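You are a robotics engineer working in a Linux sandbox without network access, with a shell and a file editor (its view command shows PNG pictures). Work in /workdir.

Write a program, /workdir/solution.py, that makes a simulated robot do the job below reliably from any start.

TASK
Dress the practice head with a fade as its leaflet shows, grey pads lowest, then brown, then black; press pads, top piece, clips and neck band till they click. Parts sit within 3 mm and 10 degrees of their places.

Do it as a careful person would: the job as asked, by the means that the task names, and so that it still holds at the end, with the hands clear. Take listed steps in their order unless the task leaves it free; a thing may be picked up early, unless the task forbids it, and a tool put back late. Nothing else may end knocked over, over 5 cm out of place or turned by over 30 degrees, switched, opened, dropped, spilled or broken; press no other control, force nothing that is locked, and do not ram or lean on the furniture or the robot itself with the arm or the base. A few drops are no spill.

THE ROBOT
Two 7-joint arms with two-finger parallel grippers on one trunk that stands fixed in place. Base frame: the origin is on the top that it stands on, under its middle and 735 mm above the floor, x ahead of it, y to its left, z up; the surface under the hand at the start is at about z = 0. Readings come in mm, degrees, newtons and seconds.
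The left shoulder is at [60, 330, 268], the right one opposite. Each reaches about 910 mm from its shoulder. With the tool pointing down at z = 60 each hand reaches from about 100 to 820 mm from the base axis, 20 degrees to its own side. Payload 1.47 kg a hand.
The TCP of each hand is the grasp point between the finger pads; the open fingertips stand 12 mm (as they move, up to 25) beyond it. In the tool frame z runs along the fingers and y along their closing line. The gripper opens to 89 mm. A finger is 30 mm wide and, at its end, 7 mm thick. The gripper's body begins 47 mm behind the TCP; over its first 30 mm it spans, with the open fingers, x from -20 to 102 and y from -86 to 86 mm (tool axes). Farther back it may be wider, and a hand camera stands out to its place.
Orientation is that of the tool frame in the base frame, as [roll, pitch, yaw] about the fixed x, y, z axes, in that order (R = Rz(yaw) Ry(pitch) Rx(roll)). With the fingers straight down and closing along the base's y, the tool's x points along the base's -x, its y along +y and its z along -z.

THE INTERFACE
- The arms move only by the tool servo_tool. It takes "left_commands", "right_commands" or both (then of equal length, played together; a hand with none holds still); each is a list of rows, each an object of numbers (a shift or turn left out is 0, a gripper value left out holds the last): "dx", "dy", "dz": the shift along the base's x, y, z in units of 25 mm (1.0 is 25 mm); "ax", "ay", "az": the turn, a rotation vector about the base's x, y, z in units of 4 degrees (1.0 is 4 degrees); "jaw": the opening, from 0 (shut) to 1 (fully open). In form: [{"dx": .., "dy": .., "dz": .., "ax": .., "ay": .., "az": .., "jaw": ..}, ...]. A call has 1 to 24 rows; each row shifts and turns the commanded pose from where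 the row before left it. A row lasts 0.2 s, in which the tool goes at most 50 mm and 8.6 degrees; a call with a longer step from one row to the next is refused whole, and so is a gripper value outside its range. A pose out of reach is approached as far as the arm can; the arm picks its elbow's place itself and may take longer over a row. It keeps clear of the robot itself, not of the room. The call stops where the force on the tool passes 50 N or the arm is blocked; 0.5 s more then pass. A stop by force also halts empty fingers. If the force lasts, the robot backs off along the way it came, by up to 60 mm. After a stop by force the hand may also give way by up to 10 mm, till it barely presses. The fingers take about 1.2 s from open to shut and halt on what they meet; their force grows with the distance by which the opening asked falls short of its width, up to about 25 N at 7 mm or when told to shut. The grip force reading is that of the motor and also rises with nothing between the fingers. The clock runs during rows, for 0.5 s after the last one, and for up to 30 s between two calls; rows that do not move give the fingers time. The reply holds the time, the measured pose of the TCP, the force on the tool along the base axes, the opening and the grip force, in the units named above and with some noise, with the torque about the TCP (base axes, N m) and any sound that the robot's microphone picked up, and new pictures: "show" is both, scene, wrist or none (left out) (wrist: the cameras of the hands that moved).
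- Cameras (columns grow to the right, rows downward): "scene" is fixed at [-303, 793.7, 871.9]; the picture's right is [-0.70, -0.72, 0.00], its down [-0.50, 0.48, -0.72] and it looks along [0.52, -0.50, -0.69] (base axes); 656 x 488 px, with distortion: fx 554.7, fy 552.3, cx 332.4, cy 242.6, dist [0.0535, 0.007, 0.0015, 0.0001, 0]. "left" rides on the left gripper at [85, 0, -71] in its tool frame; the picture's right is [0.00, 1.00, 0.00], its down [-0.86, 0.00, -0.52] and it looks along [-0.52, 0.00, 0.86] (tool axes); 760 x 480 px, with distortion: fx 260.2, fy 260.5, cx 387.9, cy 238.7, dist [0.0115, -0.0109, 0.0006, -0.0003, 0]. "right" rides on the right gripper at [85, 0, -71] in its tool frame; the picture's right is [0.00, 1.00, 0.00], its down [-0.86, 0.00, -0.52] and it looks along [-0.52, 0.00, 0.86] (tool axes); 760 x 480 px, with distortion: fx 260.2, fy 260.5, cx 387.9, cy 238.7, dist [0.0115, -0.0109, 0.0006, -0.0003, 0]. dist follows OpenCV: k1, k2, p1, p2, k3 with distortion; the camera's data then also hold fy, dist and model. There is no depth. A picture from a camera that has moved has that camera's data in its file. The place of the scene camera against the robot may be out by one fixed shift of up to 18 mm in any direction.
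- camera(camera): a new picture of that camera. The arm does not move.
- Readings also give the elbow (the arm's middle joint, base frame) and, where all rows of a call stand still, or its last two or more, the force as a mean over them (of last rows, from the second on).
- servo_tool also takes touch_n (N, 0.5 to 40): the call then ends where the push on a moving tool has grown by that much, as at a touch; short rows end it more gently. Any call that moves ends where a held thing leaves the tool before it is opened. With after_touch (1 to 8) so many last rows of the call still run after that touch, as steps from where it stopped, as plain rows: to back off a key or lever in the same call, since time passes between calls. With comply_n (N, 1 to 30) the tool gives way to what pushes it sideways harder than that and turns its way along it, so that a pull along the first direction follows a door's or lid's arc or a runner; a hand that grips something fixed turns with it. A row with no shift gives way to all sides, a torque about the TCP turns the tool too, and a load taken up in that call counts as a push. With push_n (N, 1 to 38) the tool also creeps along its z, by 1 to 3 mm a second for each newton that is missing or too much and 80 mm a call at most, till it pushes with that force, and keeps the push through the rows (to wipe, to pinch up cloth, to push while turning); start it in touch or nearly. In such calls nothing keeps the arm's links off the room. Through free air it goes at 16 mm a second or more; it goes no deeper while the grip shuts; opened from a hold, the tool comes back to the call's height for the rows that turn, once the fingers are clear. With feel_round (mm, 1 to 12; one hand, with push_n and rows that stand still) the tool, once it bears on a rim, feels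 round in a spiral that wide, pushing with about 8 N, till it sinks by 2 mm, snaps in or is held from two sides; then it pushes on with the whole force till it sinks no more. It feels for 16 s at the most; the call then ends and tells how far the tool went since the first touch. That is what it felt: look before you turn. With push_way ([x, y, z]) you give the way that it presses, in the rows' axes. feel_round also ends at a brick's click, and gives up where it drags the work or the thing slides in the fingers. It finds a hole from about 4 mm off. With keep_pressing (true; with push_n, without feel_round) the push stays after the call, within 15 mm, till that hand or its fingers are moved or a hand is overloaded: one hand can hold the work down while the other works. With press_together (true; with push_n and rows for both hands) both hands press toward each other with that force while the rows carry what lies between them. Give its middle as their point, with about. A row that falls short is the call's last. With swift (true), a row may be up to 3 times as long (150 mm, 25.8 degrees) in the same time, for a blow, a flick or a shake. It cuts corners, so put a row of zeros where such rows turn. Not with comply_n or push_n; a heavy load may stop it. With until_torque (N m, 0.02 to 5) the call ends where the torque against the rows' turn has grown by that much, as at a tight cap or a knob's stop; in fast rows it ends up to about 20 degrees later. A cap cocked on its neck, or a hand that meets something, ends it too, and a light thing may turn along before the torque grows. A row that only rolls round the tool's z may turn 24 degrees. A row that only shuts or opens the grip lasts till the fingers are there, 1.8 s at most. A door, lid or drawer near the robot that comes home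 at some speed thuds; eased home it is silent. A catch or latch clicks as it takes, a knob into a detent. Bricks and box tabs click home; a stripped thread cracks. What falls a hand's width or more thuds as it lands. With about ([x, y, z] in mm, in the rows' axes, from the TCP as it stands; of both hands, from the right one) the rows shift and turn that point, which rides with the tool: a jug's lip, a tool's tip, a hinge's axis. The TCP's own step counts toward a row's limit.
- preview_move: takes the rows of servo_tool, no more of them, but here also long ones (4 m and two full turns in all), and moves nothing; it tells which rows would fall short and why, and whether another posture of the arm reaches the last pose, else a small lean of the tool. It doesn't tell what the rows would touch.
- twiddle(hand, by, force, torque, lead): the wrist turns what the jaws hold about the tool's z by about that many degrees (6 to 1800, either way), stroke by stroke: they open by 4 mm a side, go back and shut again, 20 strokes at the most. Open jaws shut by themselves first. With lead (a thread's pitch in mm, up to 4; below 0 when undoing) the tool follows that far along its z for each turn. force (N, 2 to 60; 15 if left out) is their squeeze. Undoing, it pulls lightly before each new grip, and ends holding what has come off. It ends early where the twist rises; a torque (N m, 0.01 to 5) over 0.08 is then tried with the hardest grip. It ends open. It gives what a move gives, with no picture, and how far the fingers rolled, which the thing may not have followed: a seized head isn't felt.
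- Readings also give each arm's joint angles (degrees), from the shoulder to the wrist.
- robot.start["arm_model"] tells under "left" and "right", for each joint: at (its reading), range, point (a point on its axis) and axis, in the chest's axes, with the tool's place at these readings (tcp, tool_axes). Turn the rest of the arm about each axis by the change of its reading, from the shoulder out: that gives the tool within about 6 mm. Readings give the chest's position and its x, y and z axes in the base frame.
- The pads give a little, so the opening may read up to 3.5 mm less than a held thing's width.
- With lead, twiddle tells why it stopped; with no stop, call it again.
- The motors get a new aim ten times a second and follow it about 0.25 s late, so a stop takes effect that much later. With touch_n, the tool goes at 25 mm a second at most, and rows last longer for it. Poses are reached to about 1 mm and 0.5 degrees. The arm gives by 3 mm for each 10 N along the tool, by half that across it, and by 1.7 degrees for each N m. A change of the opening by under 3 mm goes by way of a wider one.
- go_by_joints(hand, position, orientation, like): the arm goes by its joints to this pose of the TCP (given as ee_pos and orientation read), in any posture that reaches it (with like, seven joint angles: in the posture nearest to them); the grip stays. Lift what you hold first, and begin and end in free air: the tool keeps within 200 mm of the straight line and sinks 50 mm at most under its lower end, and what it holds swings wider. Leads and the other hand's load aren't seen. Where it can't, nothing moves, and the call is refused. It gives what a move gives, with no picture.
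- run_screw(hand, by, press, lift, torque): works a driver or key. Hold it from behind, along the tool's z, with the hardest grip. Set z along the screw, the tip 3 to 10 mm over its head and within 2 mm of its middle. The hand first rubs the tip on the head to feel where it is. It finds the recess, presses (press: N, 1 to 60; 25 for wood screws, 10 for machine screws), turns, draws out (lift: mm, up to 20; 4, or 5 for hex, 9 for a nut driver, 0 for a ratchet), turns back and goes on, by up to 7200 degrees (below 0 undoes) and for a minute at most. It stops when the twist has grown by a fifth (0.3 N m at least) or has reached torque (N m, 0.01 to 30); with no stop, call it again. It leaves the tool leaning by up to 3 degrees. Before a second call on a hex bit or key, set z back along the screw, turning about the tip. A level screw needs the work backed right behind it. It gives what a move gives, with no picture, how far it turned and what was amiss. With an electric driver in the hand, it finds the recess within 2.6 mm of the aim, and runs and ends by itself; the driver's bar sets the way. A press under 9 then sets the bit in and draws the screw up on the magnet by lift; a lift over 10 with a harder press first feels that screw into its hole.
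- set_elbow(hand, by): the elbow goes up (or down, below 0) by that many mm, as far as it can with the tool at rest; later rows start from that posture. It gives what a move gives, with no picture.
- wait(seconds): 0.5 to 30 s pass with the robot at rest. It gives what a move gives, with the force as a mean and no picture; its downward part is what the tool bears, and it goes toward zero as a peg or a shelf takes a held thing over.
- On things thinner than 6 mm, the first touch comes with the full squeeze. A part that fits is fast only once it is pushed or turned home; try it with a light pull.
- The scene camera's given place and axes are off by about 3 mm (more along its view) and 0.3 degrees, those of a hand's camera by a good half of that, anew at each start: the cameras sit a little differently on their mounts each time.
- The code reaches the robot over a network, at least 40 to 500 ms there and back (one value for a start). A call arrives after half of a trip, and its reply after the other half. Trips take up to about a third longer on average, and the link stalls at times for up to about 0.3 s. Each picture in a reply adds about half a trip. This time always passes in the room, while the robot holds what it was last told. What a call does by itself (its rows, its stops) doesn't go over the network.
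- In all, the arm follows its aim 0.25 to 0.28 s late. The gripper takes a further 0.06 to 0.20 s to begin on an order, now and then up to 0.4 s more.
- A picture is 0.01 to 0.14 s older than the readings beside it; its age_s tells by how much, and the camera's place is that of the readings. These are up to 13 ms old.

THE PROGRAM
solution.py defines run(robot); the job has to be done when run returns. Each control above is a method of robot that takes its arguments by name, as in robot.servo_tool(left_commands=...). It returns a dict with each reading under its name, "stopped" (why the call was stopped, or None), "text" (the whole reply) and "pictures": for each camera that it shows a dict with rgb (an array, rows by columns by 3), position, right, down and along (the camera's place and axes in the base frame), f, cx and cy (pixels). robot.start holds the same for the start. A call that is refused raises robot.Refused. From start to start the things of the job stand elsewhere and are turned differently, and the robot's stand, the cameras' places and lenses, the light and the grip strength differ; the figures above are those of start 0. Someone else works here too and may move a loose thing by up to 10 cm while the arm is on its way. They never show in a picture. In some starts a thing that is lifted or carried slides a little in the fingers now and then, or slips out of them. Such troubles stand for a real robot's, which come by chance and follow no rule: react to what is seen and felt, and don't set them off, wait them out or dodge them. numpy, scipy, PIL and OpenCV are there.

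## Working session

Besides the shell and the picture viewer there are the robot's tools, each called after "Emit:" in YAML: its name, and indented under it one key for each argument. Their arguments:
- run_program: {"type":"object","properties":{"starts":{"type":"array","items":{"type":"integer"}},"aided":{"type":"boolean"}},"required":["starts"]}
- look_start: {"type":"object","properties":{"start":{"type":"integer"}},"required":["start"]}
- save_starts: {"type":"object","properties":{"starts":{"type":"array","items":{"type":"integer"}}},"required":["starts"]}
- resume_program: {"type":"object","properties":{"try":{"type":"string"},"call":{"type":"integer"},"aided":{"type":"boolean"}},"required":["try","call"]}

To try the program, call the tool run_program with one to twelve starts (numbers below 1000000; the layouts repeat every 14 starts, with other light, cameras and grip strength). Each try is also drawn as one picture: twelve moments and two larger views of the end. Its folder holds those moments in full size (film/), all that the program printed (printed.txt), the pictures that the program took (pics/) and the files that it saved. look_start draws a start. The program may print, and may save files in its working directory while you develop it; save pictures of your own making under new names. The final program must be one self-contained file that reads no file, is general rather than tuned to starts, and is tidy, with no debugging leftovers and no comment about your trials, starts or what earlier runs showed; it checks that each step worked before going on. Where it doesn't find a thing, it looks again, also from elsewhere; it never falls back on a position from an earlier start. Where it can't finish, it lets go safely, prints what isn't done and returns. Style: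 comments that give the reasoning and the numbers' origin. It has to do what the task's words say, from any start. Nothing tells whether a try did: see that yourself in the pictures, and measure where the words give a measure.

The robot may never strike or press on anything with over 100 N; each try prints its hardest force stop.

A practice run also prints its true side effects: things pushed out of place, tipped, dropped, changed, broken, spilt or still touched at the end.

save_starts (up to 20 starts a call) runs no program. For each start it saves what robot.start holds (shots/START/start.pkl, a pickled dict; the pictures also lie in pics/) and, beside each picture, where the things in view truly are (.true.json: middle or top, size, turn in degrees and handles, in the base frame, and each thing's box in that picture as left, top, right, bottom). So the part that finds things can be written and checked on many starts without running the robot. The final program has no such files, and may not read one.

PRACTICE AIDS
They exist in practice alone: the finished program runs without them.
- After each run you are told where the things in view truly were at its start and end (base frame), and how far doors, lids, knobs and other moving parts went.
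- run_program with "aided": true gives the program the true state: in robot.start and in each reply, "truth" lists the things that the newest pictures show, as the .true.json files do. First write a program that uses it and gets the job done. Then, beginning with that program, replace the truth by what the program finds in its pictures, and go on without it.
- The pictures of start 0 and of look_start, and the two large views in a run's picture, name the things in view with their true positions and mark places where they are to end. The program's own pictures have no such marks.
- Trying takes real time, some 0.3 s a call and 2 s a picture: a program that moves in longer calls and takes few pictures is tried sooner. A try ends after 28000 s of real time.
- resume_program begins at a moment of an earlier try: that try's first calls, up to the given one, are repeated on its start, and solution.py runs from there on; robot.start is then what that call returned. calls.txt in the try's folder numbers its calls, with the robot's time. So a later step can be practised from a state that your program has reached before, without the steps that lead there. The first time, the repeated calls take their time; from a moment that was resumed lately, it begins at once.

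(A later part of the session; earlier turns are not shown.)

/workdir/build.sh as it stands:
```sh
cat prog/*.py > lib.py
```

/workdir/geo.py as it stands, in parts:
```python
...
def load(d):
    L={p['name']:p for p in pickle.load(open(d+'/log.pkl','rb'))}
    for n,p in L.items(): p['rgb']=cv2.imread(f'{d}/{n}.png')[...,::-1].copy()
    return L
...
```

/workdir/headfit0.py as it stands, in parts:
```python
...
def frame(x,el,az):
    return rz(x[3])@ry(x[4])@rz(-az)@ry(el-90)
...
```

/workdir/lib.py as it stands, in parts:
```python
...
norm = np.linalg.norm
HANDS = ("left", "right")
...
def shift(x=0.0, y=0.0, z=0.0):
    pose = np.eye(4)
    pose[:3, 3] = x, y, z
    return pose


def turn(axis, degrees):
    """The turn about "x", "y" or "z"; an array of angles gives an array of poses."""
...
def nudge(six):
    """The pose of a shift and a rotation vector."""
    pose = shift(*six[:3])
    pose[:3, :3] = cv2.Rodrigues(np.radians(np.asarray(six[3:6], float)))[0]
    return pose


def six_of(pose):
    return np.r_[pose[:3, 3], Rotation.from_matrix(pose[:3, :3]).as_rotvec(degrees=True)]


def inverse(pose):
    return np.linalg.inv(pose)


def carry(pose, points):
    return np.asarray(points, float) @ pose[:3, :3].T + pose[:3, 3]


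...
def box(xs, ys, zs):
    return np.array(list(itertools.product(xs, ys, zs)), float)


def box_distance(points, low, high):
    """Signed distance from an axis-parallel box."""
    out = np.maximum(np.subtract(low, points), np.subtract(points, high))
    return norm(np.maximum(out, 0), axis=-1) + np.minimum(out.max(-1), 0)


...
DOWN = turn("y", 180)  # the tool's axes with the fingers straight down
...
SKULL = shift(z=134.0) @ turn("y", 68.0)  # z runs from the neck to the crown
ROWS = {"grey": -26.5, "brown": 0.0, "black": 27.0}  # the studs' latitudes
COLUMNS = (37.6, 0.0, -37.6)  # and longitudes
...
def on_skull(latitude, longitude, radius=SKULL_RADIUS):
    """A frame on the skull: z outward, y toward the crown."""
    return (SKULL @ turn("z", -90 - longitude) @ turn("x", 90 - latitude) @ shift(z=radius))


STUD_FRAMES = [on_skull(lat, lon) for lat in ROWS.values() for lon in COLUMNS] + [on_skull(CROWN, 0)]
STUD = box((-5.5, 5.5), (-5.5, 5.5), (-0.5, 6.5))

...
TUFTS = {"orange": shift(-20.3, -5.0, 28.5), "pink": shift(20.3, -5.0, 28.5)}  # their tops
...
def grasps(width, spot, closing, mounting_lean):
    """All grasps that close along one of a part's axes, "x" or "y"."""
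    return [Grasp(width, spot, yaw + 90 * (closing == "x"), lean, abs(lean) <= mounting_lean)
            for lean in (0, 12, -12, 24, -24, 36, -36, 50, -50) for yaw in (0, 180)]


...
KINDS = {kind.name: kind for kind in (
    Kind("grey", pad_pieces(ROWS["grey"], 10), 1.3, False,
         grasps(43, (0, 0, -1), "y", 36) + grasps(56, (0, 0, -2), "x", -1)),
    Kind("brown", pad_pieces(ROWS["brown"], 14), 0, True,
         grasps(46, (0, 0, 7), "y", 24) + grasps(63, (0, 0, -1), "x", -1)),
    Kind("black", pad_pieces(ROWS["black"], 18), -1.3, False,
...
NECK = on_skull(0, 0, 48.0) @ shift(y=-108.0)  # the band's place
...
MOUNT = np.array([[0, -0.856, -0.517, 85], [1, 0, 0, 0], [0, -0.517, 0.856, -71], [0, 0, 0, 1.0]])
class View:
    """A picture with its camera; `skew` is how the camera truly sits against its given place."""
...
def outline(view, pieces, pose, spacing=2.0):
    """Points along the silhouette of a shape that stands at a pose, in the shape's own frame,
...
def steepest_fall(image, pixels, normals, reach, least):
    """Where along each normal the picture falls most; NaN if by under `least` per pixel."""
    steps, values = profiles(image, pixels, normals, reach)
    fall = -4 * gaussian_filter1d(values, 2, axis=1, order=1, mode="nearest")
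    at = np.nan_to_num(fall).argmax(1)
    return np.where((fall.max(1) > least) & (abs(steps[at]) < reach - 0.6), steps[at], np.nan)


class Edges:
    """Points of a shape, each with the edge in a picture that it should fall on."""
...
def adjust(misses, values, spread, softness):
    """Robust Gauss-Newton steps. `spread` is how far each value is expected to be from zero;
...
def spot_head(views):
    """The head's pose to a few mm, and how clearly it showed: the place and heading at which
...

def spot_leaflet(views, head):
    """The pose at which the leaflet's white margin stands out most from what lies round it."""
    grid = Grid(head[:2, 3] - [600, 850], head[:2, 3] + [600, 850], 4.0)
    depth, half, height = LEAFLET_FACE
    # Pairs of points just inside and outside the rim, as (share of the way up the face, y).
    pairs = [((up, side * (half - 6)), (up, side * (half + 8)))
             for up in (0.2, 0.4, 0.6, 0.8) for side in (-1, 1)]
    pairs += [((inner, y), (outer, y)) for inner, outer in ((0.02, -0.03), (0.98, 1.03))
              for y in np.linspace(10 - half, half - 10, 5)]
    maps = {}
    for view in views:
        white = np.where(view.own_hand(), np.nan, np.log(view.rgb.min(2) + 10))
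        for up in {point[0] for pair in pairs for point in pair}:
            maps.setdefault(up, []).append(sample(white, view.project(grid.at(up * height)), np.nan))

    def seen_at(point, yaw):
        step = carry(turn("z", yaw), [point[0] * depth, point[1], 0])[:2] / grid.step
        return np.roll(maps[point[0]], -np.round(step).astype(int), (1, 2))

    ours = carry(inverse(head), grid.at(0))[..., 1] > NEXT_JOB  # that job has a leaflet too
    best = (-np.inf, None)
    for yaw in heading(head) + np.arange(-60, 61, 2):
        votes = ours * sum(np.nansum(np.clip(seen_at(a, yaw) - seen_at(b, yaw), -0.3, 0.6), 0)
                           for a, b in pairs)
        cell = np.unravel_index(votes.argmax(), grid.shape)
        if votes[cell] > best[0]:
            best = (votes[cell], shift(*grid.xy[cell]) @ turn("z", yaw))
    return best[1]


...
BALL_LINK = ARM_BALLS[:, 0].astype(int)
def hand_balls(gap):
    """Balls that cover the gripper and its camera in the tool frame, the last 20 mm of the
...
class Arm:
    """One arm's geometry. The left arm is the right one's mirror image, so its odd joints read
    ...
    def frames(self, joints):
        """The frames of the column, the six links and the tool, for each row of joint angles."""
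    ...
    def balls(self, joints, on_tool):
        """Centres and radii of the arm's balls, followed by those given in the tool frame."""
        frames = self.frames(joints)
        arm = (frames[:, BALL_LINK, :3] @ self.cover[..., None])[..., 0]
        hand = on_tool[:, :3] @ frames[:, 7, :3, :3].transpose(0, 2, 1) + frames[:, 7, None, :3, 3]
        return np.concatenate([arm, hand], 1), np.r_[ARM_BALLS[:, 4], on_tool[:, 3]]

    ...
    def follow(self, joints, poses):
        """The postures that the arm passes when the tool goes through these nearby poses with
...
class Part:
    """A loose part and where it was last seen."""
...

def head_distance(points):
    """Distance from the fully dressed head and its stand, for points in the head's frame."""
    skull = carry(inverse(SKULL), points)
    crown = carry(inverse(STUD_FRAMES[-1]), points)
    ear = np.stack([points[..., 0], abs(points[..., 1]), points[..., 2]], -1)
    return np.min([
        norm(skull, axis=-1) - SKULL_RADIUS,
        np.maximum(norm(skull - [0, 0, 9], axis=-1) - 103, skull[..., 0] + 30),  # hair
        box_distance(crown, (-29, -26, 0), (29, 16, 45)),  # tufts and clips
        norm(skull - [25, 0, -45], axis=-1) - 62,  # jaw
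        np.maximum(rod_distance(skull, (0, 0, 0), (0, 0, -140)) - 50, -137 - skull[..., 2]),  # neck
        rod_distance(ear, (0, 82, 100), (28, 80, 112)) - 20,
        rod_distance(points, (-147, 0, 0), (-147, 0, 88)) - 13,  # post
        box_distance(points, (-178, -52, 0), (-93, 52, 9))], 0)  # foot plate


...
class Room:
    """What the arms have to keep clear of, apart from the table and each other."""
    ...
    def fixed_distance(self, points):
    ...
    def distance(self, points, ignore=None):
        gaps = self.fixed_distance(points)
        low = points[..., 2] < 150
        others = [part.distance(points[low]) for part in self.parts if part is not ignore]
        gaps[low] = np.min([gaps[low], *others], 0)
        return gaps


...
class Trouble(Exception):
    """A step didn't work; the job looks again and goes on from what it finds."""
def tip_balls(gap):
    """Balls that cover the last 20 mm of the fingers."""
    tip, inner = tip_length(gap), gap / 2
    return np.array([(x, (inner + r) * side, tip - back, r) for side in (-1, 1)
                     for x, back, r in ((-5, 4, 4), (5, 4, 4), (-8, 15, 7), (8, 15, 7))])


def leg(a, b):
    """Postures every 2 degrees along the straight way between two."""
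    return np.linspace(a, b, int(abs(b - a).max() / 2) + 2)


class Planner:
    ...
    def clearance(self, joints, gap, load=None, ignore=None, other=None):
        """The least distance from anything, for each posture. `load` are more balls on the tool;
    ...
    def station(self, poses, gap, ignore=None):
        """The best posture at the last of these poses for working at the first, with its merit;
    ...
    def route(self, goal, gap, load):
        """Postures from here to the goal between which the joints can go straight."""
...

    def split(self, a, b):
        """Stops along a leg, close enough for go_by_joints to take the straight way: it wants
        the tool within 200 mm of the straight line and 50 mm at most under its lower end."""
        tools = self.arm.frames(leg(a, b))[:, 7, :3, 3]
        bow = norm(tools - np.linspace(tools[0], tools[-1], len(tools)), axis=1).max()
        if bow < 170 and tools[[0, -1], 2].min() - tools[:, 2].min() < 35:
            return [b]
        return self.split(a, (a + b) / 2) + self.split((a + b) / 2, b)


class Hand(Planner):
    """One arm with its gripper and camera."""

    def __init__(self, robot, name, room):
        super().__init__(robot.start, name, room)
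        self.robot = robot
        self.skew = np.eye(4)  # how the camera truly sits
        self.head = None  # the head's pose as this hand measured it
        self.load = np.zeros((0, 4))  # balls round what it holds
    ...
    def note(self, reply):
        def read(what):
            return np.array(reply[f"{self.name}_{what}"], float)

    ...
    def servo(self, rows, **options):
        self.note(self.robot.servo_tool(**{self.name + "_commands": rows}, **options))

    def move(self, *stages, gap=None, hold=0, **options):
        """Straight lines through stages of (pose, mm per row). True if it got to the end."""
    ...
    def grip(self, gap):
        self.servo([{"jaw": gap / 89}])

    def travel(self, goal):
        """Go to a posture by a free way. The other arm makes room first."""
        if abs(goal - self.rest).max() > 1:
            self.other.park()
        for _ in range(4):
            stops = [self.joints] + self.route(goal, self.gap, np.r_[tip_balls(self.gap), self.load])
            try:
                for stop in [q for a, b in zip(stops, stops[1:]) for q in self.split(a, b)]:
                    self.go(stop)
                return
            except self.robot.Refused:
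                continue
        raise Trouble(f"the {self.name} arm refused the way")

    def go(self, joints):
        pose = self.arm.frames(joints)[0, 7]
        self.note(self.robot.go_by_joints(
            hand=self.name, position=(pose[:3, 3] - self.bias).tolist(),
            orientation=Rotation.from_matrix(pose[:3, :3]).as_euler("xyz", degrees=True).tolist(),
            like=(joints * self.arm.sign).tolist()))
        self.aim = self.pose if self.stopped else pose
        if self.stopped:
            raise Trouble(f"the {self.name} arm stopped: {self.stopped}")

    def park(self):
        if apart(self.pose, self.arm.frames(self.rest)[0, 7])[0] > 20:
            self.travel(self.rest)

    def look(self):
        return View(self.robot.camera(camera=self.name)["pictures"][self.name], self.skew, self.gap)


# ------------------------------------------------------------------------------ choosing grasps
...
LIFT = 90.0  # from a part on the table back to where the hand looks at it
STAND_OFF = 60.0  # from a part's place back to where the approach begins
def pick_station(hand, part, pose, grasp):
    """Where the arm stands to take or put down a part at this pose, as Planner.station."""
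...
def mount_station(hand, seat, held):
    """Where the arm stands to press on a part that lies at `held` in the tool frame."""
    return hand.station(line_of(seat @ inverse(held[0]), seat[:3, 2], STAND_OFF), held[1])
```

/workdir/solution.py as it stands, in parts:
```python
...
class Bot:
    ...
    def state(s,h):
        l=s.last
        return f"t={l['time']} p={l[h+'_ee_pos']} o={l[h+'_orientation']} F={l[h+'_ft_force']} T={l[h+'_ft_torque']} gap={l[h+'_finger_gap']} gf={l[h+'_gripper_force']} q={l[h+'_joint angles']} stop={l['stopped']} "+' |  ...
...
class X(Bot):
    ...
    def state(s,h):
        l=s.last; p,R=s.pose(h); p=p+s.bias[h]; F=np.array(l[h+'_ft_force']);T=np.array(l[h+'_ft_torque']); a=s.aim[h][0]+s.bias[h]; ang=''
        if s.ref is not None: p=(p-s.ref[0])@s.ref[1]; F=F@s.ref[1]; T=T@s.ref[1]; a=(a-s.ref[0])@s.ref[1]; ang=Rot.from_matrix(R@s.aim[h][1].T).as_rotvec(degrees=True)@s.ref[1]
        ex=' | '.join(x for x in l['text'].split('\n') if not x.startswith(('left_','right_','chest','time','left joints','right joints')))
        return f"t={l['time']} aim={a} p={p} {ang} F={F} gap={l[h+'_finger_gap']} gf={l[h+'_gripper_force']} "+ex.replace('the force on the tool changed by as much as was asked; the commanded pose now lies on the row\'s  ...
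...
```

```bash
cd /workdir && python - <<'E'
def sub(f,a,b):
    s=open(f).read(); assert a in s,(f,a); open(f,'w').write(s.replace(a,b,1))
sub('prog/65_room.py','''def head_distance(points):
    """Distance from the fully dressed head and its stand, for points in the head's frame."""
    skull = carry(inverse(SKULL), points)
    crown = carry(inverse(STUD_FRAMES[-1]), points)
''','''def head_distance(points):
    """Distance from the head with its hair and its stand, for points in the head's frame."""
    skull = carry(inverse(SKULL), points)
''')
sub('prog/65_room.py','''        box_distance(crown, (-29, -26, 0), (29, 16, 45)),  # tufts and clips
''','')
sub('prog/65_room.py','''        gaps = self.fixed_distance(points)
''','''        """`ignore` is what the hand works on: a loose part, or "head" for its tufts and clips."""
        gaps = self.fixed_distance(points)
        if self.head is not None and ignore != "head":
            crown = carry(inverse(self.head @ STUD_FRAMES[-1]), points)
            gaps = np.minimum(gaps, box_distance(crown, (-29, -26, 0), (29, 16, 45)))
''')
sub('prog/80_plan.py','STAND_OFF), held[1])','STAND_OFF), held[1], "head")')
sub('prog/20_shapes.py','STUD = box((-5.5, 5.5), (-5.5, 5.5), (-0.5, 6.5))','STUD = box((-5.6, 5.6), (-5.6, 5.6), (-0.8, 6.4))')
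sub('prog/40_head.py','def spot_leaflet','''def measure_head(views, head):
    """Fit the studs' edges in one hand's views from several sides. That gives the head's pose
    and the camera's skew together, and the share of the edges that fit within a pixel."""
    # The head stands level on the table; the camera's spread is that given for the robot.
    spread = np.array([5, 5, 0.4, 0.02, 0.02, 5, 1.7, 1.7, 2.5, 0.2, 0.2, 0.2])
    values = np.zeros(12)
    for reach in (5, 4, 3, 3):
        pose, edges = head @ nudge(values), []
        for view in views:
            view.pose = view.given @ nudge(values[6:])
            eye = carry(inverse(pose), view.place)
            studs = [carry(frame, STUD) for frame in STUD_FRAMES
                     if frame[:3, 2] @ (eye - frame[:3, 3]) > 0.5 * norm(eye - frame[:3, 3])]
            pale = view.rgb[..., 2] - view.rgb[..., 0]  # white on tan, whatever the shading
            if studs:
                edges.append(Edges(view, pose, *outline(view, np.array(studs), pose),
                                   lambda at, normals: steepest_fall(pale, at, normals, reach, 5)))

        def misses(trial):
            return np.concatenate([e.misses(head @ nudge(trial), e.view.given @ nudge(trial[6:]))
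                                   for e in edges])

        values = adjust(misses, values, spread, reach / 5)
    share = (abs(misses(values)) < 1).sum() / sum(e.sought for e in edges)
    return head @ nudge(values), nudge(values[6:]), share


def spot_leaflet''')
E
cat > sub.py <<'E'
def sub(f,a,b):
    s=open(f).read(); assert a in s,(f,a); open(f,'w').write(s.replace(a,b,1))
E
cat > src/a0.py <<'E'


import pickle
np.set_printoptions(precision=1,suppress=True,linewidth=200)
NAMES={'stubble pad':'grey','short hair pad':'brown','long hair pad':'black','top hair piece':'top','orange claw clip':'orange','pink claw clip':'pink','neck band':'band'}
def truth_part(t):
    k=KINDS[NAMES[t['name']]]; p=turn('z',t['yaw'])@k.lying; c=carry(p,(k.low+k.high)/2)
    return Part(k,shift(t['centre'][0]-c[0],t['centre'][1]-c[1])@p)
SEATS=[(n,on_skull(l,c)) for n,l in ROWS.items() for c in COLUMNS]+[('top',STUD_FRAMES[-1])]+[(n,STUD_FRAMES[-1]@t) for n,t in TUFTS.items()]+[('band',NECK)]
LOG=[]
def pic(h,name,**extra):
    r=h.robot.camera(camera=h.name); P=dict(r['pictures'][h.name]); v=View(P,h.skew,h.gap)
    P.update(name=name,hand=h.name,truth=r.get('truth'),gap=h.gap,skew=h.skew,head=h.head,**extra)
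    cv2.imwrite(name+'.png',P.pop('rgb')[...,::-1]); LOG.append(P); pickle.dump(LOG,open('log.pkl','wb')); v.truth=r.get('truth')
    return v
def gaze(target,distance,yaw,pitch):
    R=turn('z',yaw)@turn('y',pitch)@DOWN
    return shift(*(target-carry(R@MOUNT,[0,0,distance])))@R
def st(h,ref,tag):
    e=six_of(inverse(ref[0])@h.pose@ref[1]); a=six_of(inverse(ref[0])@h.aim@ref[1])
    ex=' | '.join(x[:110] for x in h.text.split('\n') if not x.startswith(('left_','right_','chest','time','left joints','right joints')))
    print(f' {tag} aim={a[:3]} p={e} F={h.force@ref[0][:3,:3]} gap={h.gap}',ex.replace('the force on the tool changed by as much as was asked','TOUCH')[:230])
def calibrate(h,head):
    V=[]; t=carry(head,[0,0,205]); d=t[:2]-h.arm.base[:2,3]; y0=np.degrees(np.arctan2(d[1],d[0]))+180
    for i,(yaw,pitch) in enumerate(((-100,0),(-20,31),(30,-5),(110,0))):
        r=h.station([gaze(t,260,y0+yaw,pitch)],88)
        if r: h.travel(r[0]); V.append(pic(h,f'cal_{h.name}{i}'))
    h.head,h.skew,share=measure_head(V,head); print(h.name,len(V),six_of(h.head),six_of(h.skew).round(2).tolist(),share)
    return V
def setup(robot):
    room=Room(); Hs=[Hand(robot,n,room) for n in HANDS]; Hs[0].other,Hs[1].other=Hs[1],Hs[0]
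    V=[View(robot.start['pictures'][n],gap=88) for n in HANDS]
    room.head,_=spot_head(V); room.leaflet=spot_leaflet(V,room.head)
    room.parts=[truth_part(t) for t in robot.start['truth'] if t['name'] in NAMES]
    for h in Hs: V+=calibrate(h,room.head)
    room.leaflet=spot_leaflet(V,room.head); print('leaflet',six_of(room.leaflet))
    pickle.dump(dict(start={k:v for k,v in robot.start.items() if k!='pictures'},head=room.head,leaflet=room.leaflet,hands=[(h.head,h.skew,h.bias) for h in Hs]),open('state.pkl','wb'))
    return room,Hs
def choose(room,Hs,name,seat):
    best=None
    for h in Hs:
        for g in KINDS[name].grasps:
            m=g.mounts and mount_station(h,h.head@seat,(inverse(g.tool),g.width+8))
            if not m: continue
            for part in room.parts:
                if part.kind.name!=name: continue
                for flip in (0,180)[:1+part.kind.symmetric]:
                    base=m[1]-abs(g.lean)*.6-3*(abs(h.joints-h.rest).max()<5)
                    if best and base<best[0]: continue
                    p=pick_station(h,part,part.pose@turn('z',flip),g)
                    if p and (not best or base+p[1]>best[0]): best=(base+p[1],h,g,part,flip,p[0])
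    return best
def fetch(room,Hs,name,seat,tag):
    c=choose(room,Hs,name,seat)
    if not c: print('no way for',tag); return
    sc,h,g,part,flip,q=c; print('==',tag,h.name,'lean',g.lean,'score %.0f'%sc,q)
    h.travel(q); v=pic(h,tag+'_pre')
    t=min((t for t in v.truth if NAMES.get(t['name'])==name),key=lambda t:norm(t['centre']-part.pose[:3,3])); part.pose=truth_part(t).pose@turn('z',flip)
    T=part.pose@g.tool; ref=(part.pose,inverse(g.tool))
    h.move((T@shift(z=-45),20),gap=g.opening,hold=2); h.move((T@shift(z=-6),10),(T,2)); st(h,ref,'down'); h.grip(0); st(h,ref,'shut')
    h.move((T@shift(z=-LIFT),20)); pic(h,tag+'_held',held=inverse(g.tool)); room.parts.remove(part)
    h.load=np.c_[carry(inverse(g.tool),part.kind.balls[:,:3]),part.kind.balls[:,3]]
    S=h.head@seat; h.travel(mount_station(h,S,(inverse(g.tool),g.width+8))[0]); pic(h,tag+'_over',held=inverse(g.tool))
    return h,g,S
def press(h,g,S,tag,name,off=(0,0)):
    ref=(S,inverse(g.tool)); h.heard=[]
    at=lambda z:S@shift(*off,z)@g.tool
    far=22 if name in TUFTS else 12
    h.move((at(far+6),15),(at(far),2),hold=1); st(h,ref,'near'); F0=h.force
    h.move((at(-3),1.2),touch_n=4); st(h,ref,'touch')
    for i in range(6):
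        if 'snap' in h.heard or (h.force-F0)@S[:3,2]>10: break
        h.move((shift(*-1.2*S[:3,2])@h.aim,2),hold=2); st(h,ref,'step')
    if 'snap' not in h.heard:
        h.servo([{'dx':0.}]*3,push_n=12,feel_round=5,push_way=(-S[:3,2]).tolist()); h.aim=h.pose; st(h,ref,'feel')
    h.grip(g.width+9); st(h,ref,'open'); h.load=h.load[:0]
    h.move((at(15),5),(at(STAND_OFF),15)); st(h,ref,'back'); v=pic(h,tag+'_after',seat=S)
    t=min((t for t in v.truth if NAMES.get(t['name'])==name),key=lambda t:norm(t['centre']-S[:3,3]),default=None)
    if t: print(' truth',carry(inverse(S),t['centre']),t['yaw'],t['tilt'])
E
cat > src/a1.py <<'E'
def run(robot):
    room,Hs=setup(robot)
    for i,(name,seat) in enumerate(SEATS):
        tag=f'{i:02d}{name}'
        r=fetch(room,Hs,name,seat,tag)
        if r: press(*r,tag,name)
    for h in Hs: h.park()
E
sh build.sh; cat lib.py src/a0.py src/a1.py > solution.py
cat > fake.py <<'E'
"""kinematic stand-in robot for dry runs"""
import pickle,numpy as np,json,glob
from scipy.spatial.transform import Rotation as Rot
import lib
class Fake:
    class Refused(Exception): pass
    def __init__(s,k):
        s.start=pickle.load(open(f'/workdir/shots/{k}/start.pkl','rb')); s.truth=pickle.load(open('/workdir/heads.pkl','rb'))[k][1]; s.start['truth']=s.truth
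        s.arm={h:lib.Arm(s.start,h) for h in lib.HANDS}; s.q={h:np.array(s.start[h+'_joint angles'])*s.arm[h].sign for h in lib.HANDS}; s.gap={h:88 for h in lib.HANDS}; s.t=0; s.n=0
    def reply(s,text=''):
        r={'stopped':None,'text':text,'time':s.t}; s.n+=1
        for h in lib.HANDS:
            T=s.arm[h].frames(s.q[h])[0,7]
            r.update({h+'_ee_pos':T[:3,3].tolist(),h+'_orientation':Rot.from_matrix(T[:3,:3]).as_euler('xyz',degrees=True).tolist(),h+'_joint angles':(s.q[h]*s.arm[h].sign).tolist(),h+'_ft_force':[0,0,0],h+'_finger_gap':s.gap[h]})
        return r
    def go_by_joints(s,hand,position,orientation,like):
        q=np.array(like)*s.arm[hand].sign; s.t+=1.2+abs(q-s.q[hand]).max()/55; s.q[hand]=q; return s.reply()
    def servo_tool(s,left_commands=None,right_commands=None,**kw):
        h='left' if left_commands else 'right'; rows=left_commands or right_commands; T=s.arm[h].frames(s.q[h])[0,7]
        assert len(rows)<=24
        for r in rows:
            T=T.copy(); T[:3,3]+=[25*r.get(k,0) for k in('dx','dy','dz')]; T[:3,:3]=Rot.from_rotvec([4*r.get(k,0) for k in('ax','ay','az')],degrees=True).as_matrix()@T[:3,:3]
            q=s.arm[h].follow(s.q[h],[T,T])[0,-1]; assert np.isfinite(q).all(); s.q[h]=q; s.t+=.2
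            if 'jaw' in r: s.gap[h]=max(r['jaw']*89,30)
        s.t+=.6; return s.reply('heard: snap' if 'touch_n' in kw else '')
    def camera(s,camera): return {'pictures':{camera:s.start['pictures'][camera]},'truth':s.truth}
E
mkdir -p /tmp/dry && cat > t.py <<'E'
import sys,os,time; sys.path.insert(0,'/workdir'); os.chdir('/tmp/dry')
import solution as S,fake
S.st=lambda *a:None; S.cv2.imwrite=lambda *a:None
for k in (0,):
    r=fake.Fake(k); t=time.time(); S.run(r); print(r.t,r.n,time.time()-t)
E
python t.py | grep -v truth
```

```text
left 4 [374.2 144.1  -0.   -0.   -0.   -0.1] [-0.02, 0.2, 0.16, 0.05, 0.07, 0.02] 0.8695652173913043
right 3 [376.2 146.8  -0.   -0.    0.    0.1] [-0.32, 0.44, -1.69, -0.13, 0.07, 0.05] 0.8146067415730337
leaflet [ 508. -138.    0.    0.    0.    0.]
== 00grey left lean -36 score -47 [ 75.4  18.8 -22.8 117.5  14.7  81.3   7.8]
== 01grey left lean 0 score -12 [ -88.6   28.1  124.9  153.   148.3  -49.7 -108.1]
== 02grey left lean 0 score -15 [-45.8  54.1 -19.3  56.1  17.5  72.9 145.1]
== 03brown left lean 0 score -5 [101.6 -25.3 -66.6 144.9 -30.7  50.1  33. ]
== 04brown left lean -24 score -19 [-45.1   8.1 -18.2 128.5  36.   49.5  65.6]
no way for 05brown
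== 06black left lean 0 score -6 [-57.7  30.2  92.9 133.4 143.6 -55.2 -15. ]
== 07black left lean 0 score -11 [-57.7  32.6 137.2 157.3 153.5 -51.9 -23.3]
== 08black left lean -12 score -30 [-104.4    6.7   24.3  125.2   -3.6   60.8    6.4]
== 09top left lean 12 score -10 [-109.2   36.9  119.   152.3  -60.9   46.6   69.5]
== 10orange left lean 12 score -8 [-63.3  11.1   8.7 125.3 -13.5  34.   39.7]
== 11pink left lean 12 score -11 [  40.4   38.6 -115.8  150.    52.7   64.6 -130.6]
== 12band left lean 0 score -9 [-60.2  27.  -12.9  91.5   6.6  62.3 -92.8]
334.7307786235462 163 15.727104663848877
```

Emit:
run_program:
  starts: [0]
  aided: true

```text
start 0: the program crashed; ended at 61 s after 33 calls; force stops 0; side effects: head nape1 is still touched; picture: runs/007_start0/film.png
truly, at the start (base frame, mm): stubble pad middle [247.0, 390.0, 7.0], turned 170.0 degrees; stubble pad middle [187.0, 598.0, 7.0], turned -143.0 degrees; stubble pad middle [451.0, -234.0, 7.0], turned -28.0 degrees; short hair pad middle [271.0, 251.0, 10.0], turned 158.0 degrees; short hair pad middle [364.0, 538.0, 10.0], turned 25.0 degrees; short hair pad middle [373.0, -22.0, 10.0], turned -154.0 degrees; long hair pad middle [134.0, 475.0, 11.0], turned -55.0 degrees; long hair pad middle [335.0, 421.0, 11.0], turned -106.0 degrees; long hair pad middle [122.0, -56.0, 11.0], turned -84.0 degrees; top hair piece middle [493.0, 365.0, 24.0], turned -105.0 degrees; orange claw clip middle [351.0, -125.0, 15.0], turned 6.0 degrees; pink claw clip middle [214.0, 34.0, 15.0], turned -72.0 degrees; neck band middle [256.0, -229.0, 28.0], turned 18.0 degrees; practice head leaflet middle [601.0, -138.0, 133.0], turned -90.0 degrees
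truly, at the end (base frame, mm): stubble pad middle [247.0, 390.0, 7.0], turned 170.0 degrees; stubble pad middle [355.0, 771.0, 211.0], turned -123.0 degrees; stubble pad middle [451.0, -234.0, 7.0], turned -28.0 degrees; short hair pad middle [271.0, 251.0, 10.0], turned 158.0 degrees; short hair pad middle [364.0, 538.0, 10.0], turned 25.0 degrees; short hair pad middle [373.0, -22.0, 10.0], turned -154.0 degrees; long hair pad middle [134.0, 475.0, 11.0], turned -55.0 degrees; long hair pad middle [335.0, 421.0, 11.0], turned -106.0 degrees; long hair pad middle [122.0, -56.0, 11.0], turned -84.0 degrees; top hair piece middle [493.0, 365.0, 24.0], turned -105.0 degrees; orange claw clip middle [351.0, -125.0, 15.0], turned 6.0 degrees; pink claw clip middle [214.0, 34.0, 15.0], turned -72.0 degrees; neck band middle [256.0, -229.0, 28.0], turned 18.0 degrees
left 4 [374.  145.    0.3   0.    0.   -0.2] [-0.6, -0.85, 0.92, -0.06, 0.06, 0.07] 0.9233449477351916
right 3 [375.4 144.8   0.5  -0.    0.    0. ] [-1.01, 0.34, -2.78, 0.05, 0.03, 0.01] 0.8810020876826722
leaflet [ 504. -134.    0.    0.    0.    0.]
== 00grey left lean -36 score -46 [ 75.4  18.8 -22.8 117.5  14.7  81.3   7.8]
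 down aim=[-0. -0.  0.] p=[ 0.2 -0.4 -0.5 -0.2 -0.1  0.1] F=[-1.1 -0.3  0.3] gap=56.9 
 shut aim=[-0. -0.  0.] p=[-0.5 -0.6  1.  -0.3  0.1  0.1] F=[ 0.1 -0.5  2.1] gap=43.0 
Traceback (most recent call last):
  File "solution.py", line 977, in run
    r=fetch(room,Hs,name,seat,tag)
  File "solution.py", line 956, in fetch
    S=h.head@seat; h.travel(mount_station(h,S,(inverse(g.tool),g.width+8))[0]); pic(h,tag+'_over',held=inverse(g.tool))
                   ~~~~~~~~^^^^^^^^^^^^^^^^^^^^^^^^^^^^^^^^^^^^^^^^^^^^^^^^^^^
  File "solution.py", line 846, in travel
    raise Trouble(f"the {self.name} arm refused the way")
<run_path>.Trouble: the left arm refused the way
```

```bash
cd /workdir && wc -l lib.py && cut -c1-400 runs/007_start0/calls.txt | tail -12; cat > t.py <<'E'
from feas import *
room,P=setup(0); h=P[0]
for g in KINDS['grey'].grasps[:14]:
    r=mount_station(h,room.head@SEATS[0][1],(inverse(g.tool),g.width+8))
    if r: print(g.lean,r,h.clearance(r[0],50))
E
python t.py
```

```text
893 lib.py
18 37.0 s go_by_joints
19 37.1 s camera
20 43.0 s go_by_joints
21 46.0 s go_by_joints
22 48.4 s go_by_joints
23 48.5 s camera
24 51.0 s servo_tool
25 53.0 s servo_tool
26 54.7 s servo_tool
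27 56.3 s servo_tool
28 56.4 s camera
29 60.0 s go_by_joints
24 (array([ -40.54,  -63.48,  -20.36,  167.85, -161.17,  -38.3 ,   11.08]), np.float64(-24.306341239043817)) [24.76]
24 (array([-36.05, -56.63, 102.41, 168.  , 158.19, -39.25,  -6.02]), np.float64(-38.58538307551048)) [5.37]
-24 (array([ -40.9 ,  -40.84,  111.11,  170.68,  143.54,  -46.19, -163.04]), np.float64(-39.186309140640844)) [5.15]
-24 (array([ -36.31,  -64.68,  -20.22,  167.38, -165.53,  -37.33, -162.03]), np.float64(-25.678696215757043)) [25.93]
36 (array([ -40.05,  -46.04,  -29.72,  161.08, -153.92,  -45.36,   -7.46]), np.float64(-20.473921921987888)) [31.27]
36 (array([-56.45, -57.5 , 121.01, 160.96, 152.9 , -45.96,   9.14]), np.float64(-25.493486945079532)) [27.42]
-36 (array([ -66.72,  -45.22,  131.83,  163.33,  140.82,  -53.07, -152.94]), np.float64(-22.532747996301758)) [37.54]
-36 (array([ -59.21,  -40.73,  -20.09,  163.36, -141.96,  -52.  ,  154.79]), np.float64(-16.405757829274975)) [46.72]
```

```bash
cd /workdir && wc -l prog/* && cat >> src/a0.py <<'E'
def resume(robot,d):
    S=pickle.load(open(f'/workdir/runs/{d}/state.pkl','rb'))
    print('start keys',[k for k in robot.start if not k.startswith(('left','right'))])
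    now=robot.wait(seconds=0.5); s=dict(S['start']); s.update(now); s['pictures']=pickle.load(open('/workdir/shots/0/start.pkl','rb'))['pictures']; robot.start=s
    room=Room(); Hs=[Hand(robot,n,room) for n in HANDS]; Hs[0].other,Hs[1].other=Hs[1],Hs[0]; room.head,room.leaflet=S['head'],S['leaflet']
    for h,x in zip(Hs,S['hands']): h.head,h.skew,h.bias=x; h.note(s); h.aim=h.pose
    room.parts=[truth_part(t) for t in S['start']['truth'] if t['name'] in NAMES]
    return room,Hs
E
cat > src/a2.py <<'E'
def run(robot):
    room,Hs=resume(robot,'007_start0'); h=Hs[0]
    def own(q):
        c,r=h.arm.balls(q,hand_balls(43)); c=c[0]; link=np.r_[BALL_LINK,np.full(15,7)]
        D=norm(c[:,None]-c,axis=-1)-r-r[:,None]
        return ' '.join('%d/%d:%.0f'%(a,b,D[link==a][:,link==b].min()) for a,b in((0,5),(0,6),(0,7),(1,5),(1,6),(2,5),(2,6),(2,7),(5,7),(4,7)))
    for gi in (13,10,6):
        g=KINDS['grey'].grasps[gi]; goal=mount_station(h,h.head@SEATS[0][1],(inverse(g.tool),51))[0]
        stops=[h.joints]+h.route(goal,43,tip_balls(43)); print('route',np.array(stops))
        for a,b in zip(stops,stops[1:]):
            for f in (.34,.67,.85,1):
                q=a+(b-a)*f
                try: h.go(q); print('ok',q,(h.joints-q).round().astype(int),own(q))
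                except robot.Refused as e: print('REF',q,own(q),str(e)[:60])
E
cat lib.py src/a0.py src/a2.py > solution.py
```

```text
   86 prog/10_geometry.py
   46 prog/20_shapes.py
   98 prog/25_parts.py
   81 prog/30_camera.py
   75 prog/35_fit.py
   85 prog/40_head.py
  111 prog/60_arm.py
   68 prog/65_room.py
  213 prog/70_hand.py
   30 prog/80_plan.py
  893 total
```

Emit:
resume_program:
  try: "007_start0"
  call: 29
  aided: true

```text
start 0: the program ran to its end; ended at 80 s after 13 calls; force stops 0; side effects: head nape1 is still touched; picture: runs/008_start0/film.png
truly, at the start (base frame, mm): stubble pad middle [247.0, 390.0, 7.0], turned 170.0 degrees; stubble pad middle [187.0, 598.0, 7.0], turned -143.0 degrees; stubble pad middle [451.0, -234.0, 7.0], turned -28.0 degrees; short hair pad middle [271.0, 251.0, 10.0], turned 158.0 degrees; short hair pad middle [364.0, 538.0, 10.0], turned 25.0 degrees; short hair pad middle [373.0, -22.0, 10.0], turned -154.0 degrees; long hair pad middle [134.0, 475.0, 11.0], turned -55.0 degrees; long hair pad middle [335.0, 421.0, 11.0], turned -106.0 degrees; long hair pad middle [122.0, -56.0, 11.0], turned -84.0 degrees; top hair piece middle [493.0, 365.0, 24.0], turned -105.0 degrees; orange claw clip middle [351.0, -125.0, 15.0], turned 6.0 degrees; pink claw clip middle [214.0, 34.0, 15.0], turned -72.0 degrees; neck band middle [256.0, -229.0, 28.0], turned 18.0 degrees; practice head leaflet middle [601.0, -138.0, 133.0], turned -90.0 degrees
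truly, at the end (base frame, mm): stubble pad middle [247.0, 390.0, 7.0], turned 170.0 degrees; stubble pad middle [275.0, 228.0, 207.0], turned -62.0 degrees; stubble pad middle [451.0, -234.0, 7.0], turned -28.0 degrees; short hair pad middle [271.0, 251.0, 10.0], turned 158.0 degrees; short hair pad middle [364.0, 538.0, 10.0], turned 25.0 degrees; short hair pad middle [373.0, -22.0, 10.0], turned -154.0 degrees; long hair pad middle [134.0, 475.0, 11.0], turned -55.0 degrees; long hair pad middle [335.0, 421.0, 11.0], turned -106.0 degrees; long hair pad middle [122.0, -56.0, 11.0], turned -84.0 degrees; top hair piece middle [493.0, 365.0, 24.0], turned -105.0 degrees; orange claw clip middle [351.0, -125.0, 15.0], turned 6.0 degrees; pink claw clip middle [214.0, 34.0, 15.0], turned -72.0 degrees; neck band middle [256.0, -229.0, 28.0], turned 18.0 degrees
start keys ['stopped', 'text', 'time', 'chest position', 'chest axes', 'truth', 'pictures', 'arm_model']
route [[   6.6  -13.5   52.3  139.9   77.8   14.1  -73.9]
 [ -55.   -42.4  -22.6  163.1 -144.8  -50.6  158.9]]
ok [-14.3 -23.3  26.8 147.8   2.1  -7.9   5.2] [ 0  0  2 -1  8  0 -7] 0/5:196 0/6:227 0/7:355 1/5:150 1/6:191 2/5:132 2/6:214 2/7:355 5/7:54 4/7:223
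ok [-34.7 -32.9   2.1 155.4 -71.3 -29.2  82.1] [ 4  0 -3  0  0  2 -1] 0/5:183 0/6:160 0/7:272 1/5:141 1/6:129 2/5:113 2/6:144 2/7:274 5/7:50 4/7:196
ok [ -45.7  -38.1  -11.4  159.6 -111.4  -40.9  124. ] [0 0 1 0 0 0 0] 0/5:179 0/6:135 0/7:173 1/5:135 1/6:102 2/5:95 2/6:104 2/7:174 5/7:54 4/7:176
ok [ -55.   -42.4  -22.6  163.1 -144.8  -50.6  158.9] [-3  1  2  0  2 -1 -3] 0/5:165 0/6:85 0/7:70 1/5:125 1/6:54 2/5:73 2/6:64 2/7:73 5/7:58 4/7:160
route [[ -58.1  -41.3  -20.8  163.4 -142.6  -51.8  156. ]
 [ -39.6  -47.   -29.7  161.2 -154.9  -45.4   -5.9]]
ok [ -51.8  -43.2  -23.8  162.7 -146.8  -49.6  100.9] [-2  1  1  0  2 -1 -2] 0/5:166 0/6:85 0/7:62 1/5:127 1/6:55 2/5:73 2/6:64 2/7:74 5/7:52 4/7:159
ok [ -45.7  -45.1  -26.8  161.9 -150.8  -47.5   47.5] [-2  1  1  0  1  0 -2] 0/5:169 0/6:85 0/7:69 1/5:131 1/6:56 2/5:73 2/6:59 2/7:62 5/7:50 4/7:164
ok [ -42.4  -46.2  -28.4  161.6 -153.   -46.4   18.3] [-1  0  1  0  1  0 -1] 0/5:170 0/6:85 0/7:69 1/5:132 1/6:57 2/5:72 2/6:57 2/7:58 5/7:53 4/7:168
ok [ -39.6  -47.   -29.7  161.2 -154.9  -45.4   -5.9] [-1  1  1  0  1  0 -1] 0/5:171 0/6:85 0/7:50 1/5:134 1/6:59 2/5:72 2/6:54 2/7:59 5/7:56 4/7:170
route [[ -40.6  -46.4  -28.9  161.2 -153.8  -45.6   -6.8]
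 [ -42.3  -63.9  -20.   168.2 -160.   -39.2    9.5]]
ok [ -41.2  -52.3  -25.9  163.6 -155.9  -43.4   -1.3] [-1  1  1  0  1  0 -1] 0/5:163 0/6:76 0/7:51 1/5:124 1/6:46 2/5:68 2/6:48 2/7:55 5/7:55 4/7:174
ok [ -41.8  -58.1  -22.9  165.9 -157.9  -41.3    4.1] [-1  1  1  0  1  0 -2] 0/5:155 0/6:66 0/7:51 1/5:115 1/6:34 2/5:64 2/6:40 2/7:50 5/7:54 4/7:178
ok [ -42.1  -61.3  -21.3  167.2 -159.1  -40.2    7. ] [-2  0  1  0  1  0 -2] 0/5:150 0/6:60 0/7:51 1/5:110 1/6:28 2/5:62 2/6:35 2/7:47 5/7:54 4/7:179
ok [ -42.3  -63.9  -20.   168.2 -160.   -39.2    9.5] [-1  0  1  0  1  0 -1] 0/5:146 0/6:56 0/7:52 1/5:105 1/6:23 2/5:60 2/6:32 2/7:45 5/7:54 4/7:181
```

```bash
cd /workdir && python - <<'E'
from sub import sub
s=open('prog/70_hand.py').read()
i=s.index('    def split(self'); j=s.index('class Hand(')
s=s[:i]+'''    def direct(self, goal):
        """Whether go_by_joints may take the straight way there: it wants the tool within 200 mm
        of the straight line and 50 mm at most under its lower end."""
        tools = self.arm.frames(leg(self.joints, goal))[:, 7, :3, 3]
        bow = norm(tools - np.linspace(tools[0], tools[-1], len(tools)), axis=1).max()
        return bow < 170 and tools[[0, -1], 2].min() - tools[:, 2].min() < 35


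'''+s[j:]
i=s.index('        for _ in range(4):\n            stops'); j=s.index('    def park(')
s=s[:i]+'''        for _ in range(4):
            stops = self.route(goal, self.gap, np.r_[tip_balls(self.gap), self.load])
            if all(self.go(stop) for stop in stops):
                return
        raise Trouble(f"the {self.name} arm refused the way")

    def go(self, goal, halvings=3):
        """One leg by the joints, in halves if it is too long for one call. False if refused."""
        if self.direct(goal):
            pose = self.arm.frames(goal)[0, 7]
            angles = Rotation.from_matrix(pose[:3, :3]).as_euler("xyz", degrees=True)
            try:
                self.note(self.robot.go_by_joints(
                    hand=self.name, position=(pose[:3, 3] - self.bias).tolist(),
                    orientation=angles.tolist(), like=(goal * self.arm.sign).tolist()))
            except self.robot.Refused:
                print("REFUSED", self.joints, goal)  #DEV
                pass
            else:
                self.aim = self.pose if self.stopped else pose
                if self.stopped:
                    raise Trouble(f"the {self.name} arm stopped: {self.stopped}")
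                if abs(self.joints - goal).max() > 12: print("POSTURE", self.joints, goal)  #DEV
                return True
        return (halvings > 0 and self.go((self.joints + goal) / 2, halvings - 1)
                and self.go(goal, halvings - 1))

'''+s[j:]
open('prog/70_hand.py','w').write(s)
E
sh build.sh; cat lib.py src/a0.py src/a1.py > solution.py
```

```text
(no output)
```

Emit:
run_program:
  starts: [0]
  aided: true

```text
start 0: the program ran to its end; ended at 491 s after 321 calls; force stops 0; side effects: none; picture: runs/009_start0/film.png
truly, at the start (base frame, mm): stubble pad middle [247.0, 390.0, 7.0], turned 170.0 degrees; stubble pad middle [187.0, 598.0, 7.0], turned -143.0 degrees; stubble pad middle [451.0, -234.0, 7.0], turned -28.0 degrees; short hair pad middle [271.0, 251.0, 10.0], turned 158.0 degrees; short hair pad middle [364.0, 538.0, 10.0], turned 25.0 degrees; short hair pad middle [373.0, -22.0, 10.0], turned -154.0 degrees; long hair pad middle [134.0, 475.0, 11.0], turned -55.0 degrees; long hair pad middle [335.0, 421.0, 11.0], turned -106.0 degrees; long hair pad middle [122.0, -56.0, 11.0], turned -84.0 degrees; top hair piece middle [493.0, 365.0, 24.0], turned -105.0 degrees; orange claw clip middle [351.0, -125.0, 15.0], turned 6.0 degrees; pink claw clip middle [214.0, 34.0, 15.0], turned -72.0 degrees; neck band middle [256.0, -229.0, 28.0], turned 18.0 degrees; practice head leaflet middle [601.0, -138.0, 133.0], turned -90.0 degrees
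truly, at the end (base frame, mm): stubble pad middle [305.0, 145.0, 194.0], turned -90.0 degrees; stubble pad middle [312.0, 195.0, 178.0], turned -106.0 degrees; stubble pad middle [312.0, 95.0, 178.0], turned -74.0 degrees; short hair pad middle [271.0, 251.0, 10.0], turned 158.0 degrees; short hair pad middle [347.0, 202.0, 203.0], turned -106.0 degrees; short hair pad middle [340.0, 145.0, 221.0], turned 89.0 degrees; long hair pad middle [386.0, 145.0, 230.0], turned -90.0 degrees; long hair pad middle [392.0, 197.0, 213.0], turned -106.0 degrees; long hair pad middle [392.0, 94.0, 213.0], turned -73.0 degrees; top hair piece middle [450.0, 145.0, 192.0], turned -90.0 degrees; orange claw clip middle [458.0, 165.0, 227.0], turned 90.0 degrees; pink claw clip middle [458.0, 125.0, 227.0], turned -90.0 degrees; neck band middle [266.0, 145.0, 117.0], turned 90.0 degrees
0.1 -0.2] F=[ 0.1 -0.4 -0.1] gap=26.3 
 truth [-0.1  5.7  7.5] 90.0 42
== 11pink left lean 12 score -11 [  40.4   38.6 -115.8  150.    52.7   64.6 -130.6]
 down aim=[-0. -0. -0.] p=[ 0.6 -0.9 -0.5  0.   0.1 -0.1] F=[ 0.4  0.2 -0.5] gap=31.4 
 shut aim=[-0. -0. -0.] p=[ 0.7 -0.9 -0.4  0.   0.1 -0.1] F=[-0.2 -0.4  0.1] gap=16.9 
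 near aim=[-0.  0. 22.] p=[ 0.2  0.8 22.  -0.   0.2  0. ] F=[0.6 0.9 0.1] gap=16.9 
 touch aim=[-0.   0.   4.3] p=[-0.1  0.1  4.3 -0.   0.3  0. ] F=[-1.3  0.5  1.9] gap=16.9 stopped in row 19 (left hand): TOUCH; the commanded pose now l
 step aim=[0.  0.  3.1] p=[ 0.1  0.2  4.2 -0.   0.3  0. ] F=[-2.1 -0.5  2.6] gap=16.9 
 step aim=[0.  0.  1.9] p=[-0.  -0.1  4.   0.2  0.3  0. ] F=[-2.2  1.   3.1] gap=16.9 
 step aim=[0.  0.  0.7] p=[-0.   0.1  4.   0.2  0.3  0. ] F=[-1.9 -0.8  6.7] gap=16.9 
 step aim=[ 0.   0.  -0.5] p=[-0.1  0.3  4.   0.3  0.2  0. ] F=[-1.5 -0.4  8.2] gap=16.9 
 step aim=[ 0.   0.  -1.7] p=[-0.1  0.5  4.   0.5 -0.3 -0.1] F=[-1.5 -0.3 11.2] gap=16.9 
 feel aim=[-0.7  4.4  4.4] p=[-0.7  4.4  4.4 -0.1 -0.3 -0.3] F=[-0.2  1.9  1. ] gap=16.9 the left tool went since the first touch: [3.6, 0.7, -2.5] | heard: snap | stopped in row 3 (left hand): it sank and bears again, or is held from two sides; the commanded pose is now th
 open aim=[-0.7  4.4  4.4] p=[-0.6  4.4  4.2 -0.1 -0.3 -0.3] F=[-0.6 -0.1 -0.4] gap=26.3 
 back aim=[-0.  0. 60.] p=[-0.6 -0.6 59.8 -0.   0.  -0. ] F=[-0.1 -0.4 -0.1] gap=26.3 
 truth [-0.7  5.8  7.6] -90.0 42
== 12band left lean 0 score -9 [-60.2  27.  -12.9  91.5   6.6  62.3 -92.8]
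 down aim=[0. 0. 0.] p=[-0.3 -0.4 -0.3  0.1  0.3  0.2] F=[-1.  -0.2 -0.4] gap=40.2 
 shut aim=[0. 0. 0.] p=[ 0.  -0.7 -0.6 -0.3 -0.   0.2] F=[0.3 0.1 0. ] gap=25.9 
REFUSED [-75.4   9.    7.1 109.3 -46.   17.  -71.5] [ -96.7   -9.1   32.9  127.3 -101.3  -28.1  -47.9]
POSTURE [-70.7  -0.1   4.8 117.9 -74.1  -5.5 -59. ] [-86.   -0.   20.  118.3 -73.6  -5.5 -59.7]
REFUSED [-70.7  -0.1   4.8 117.9 -74.1  -5.5 -59. ] [ -96.7   -9.1   32.9  127.3 -101.3  -28.1  -47.9]
 near aim=[ 0. -0. 12.] p=[ 0.   0.3 12.8 -0.  -0.1 -0.1] F=[ 0.3  0.2 -0.2] gap=25.9 
 touch aim=[ 0.  -0.   0.7] p=[-0.3 -0.5  0.7 -0.2  0.2 -0.1] F=[-2.4  0.9 -2.2] gap=25.9 heard: snap | stopped in row 11 (left hand): TOUCH; the commanded pose now l
 open aim=[ 0.  -0.   0.7] p=[ 0.3 -0.7  2.   0.1 -0.1  0. ] F=[-0.3 -0.1 -0.2] gap=34.4 
 back aim=[-0. -0. 60.] p=[ 0.3 -0.5 61.9  0.2 -0.2  0. ] F=[-0.4 -0.2 -0.2] gap=34.4 
 truth [  0.2   1.2 -23.3] 90.0 22
```

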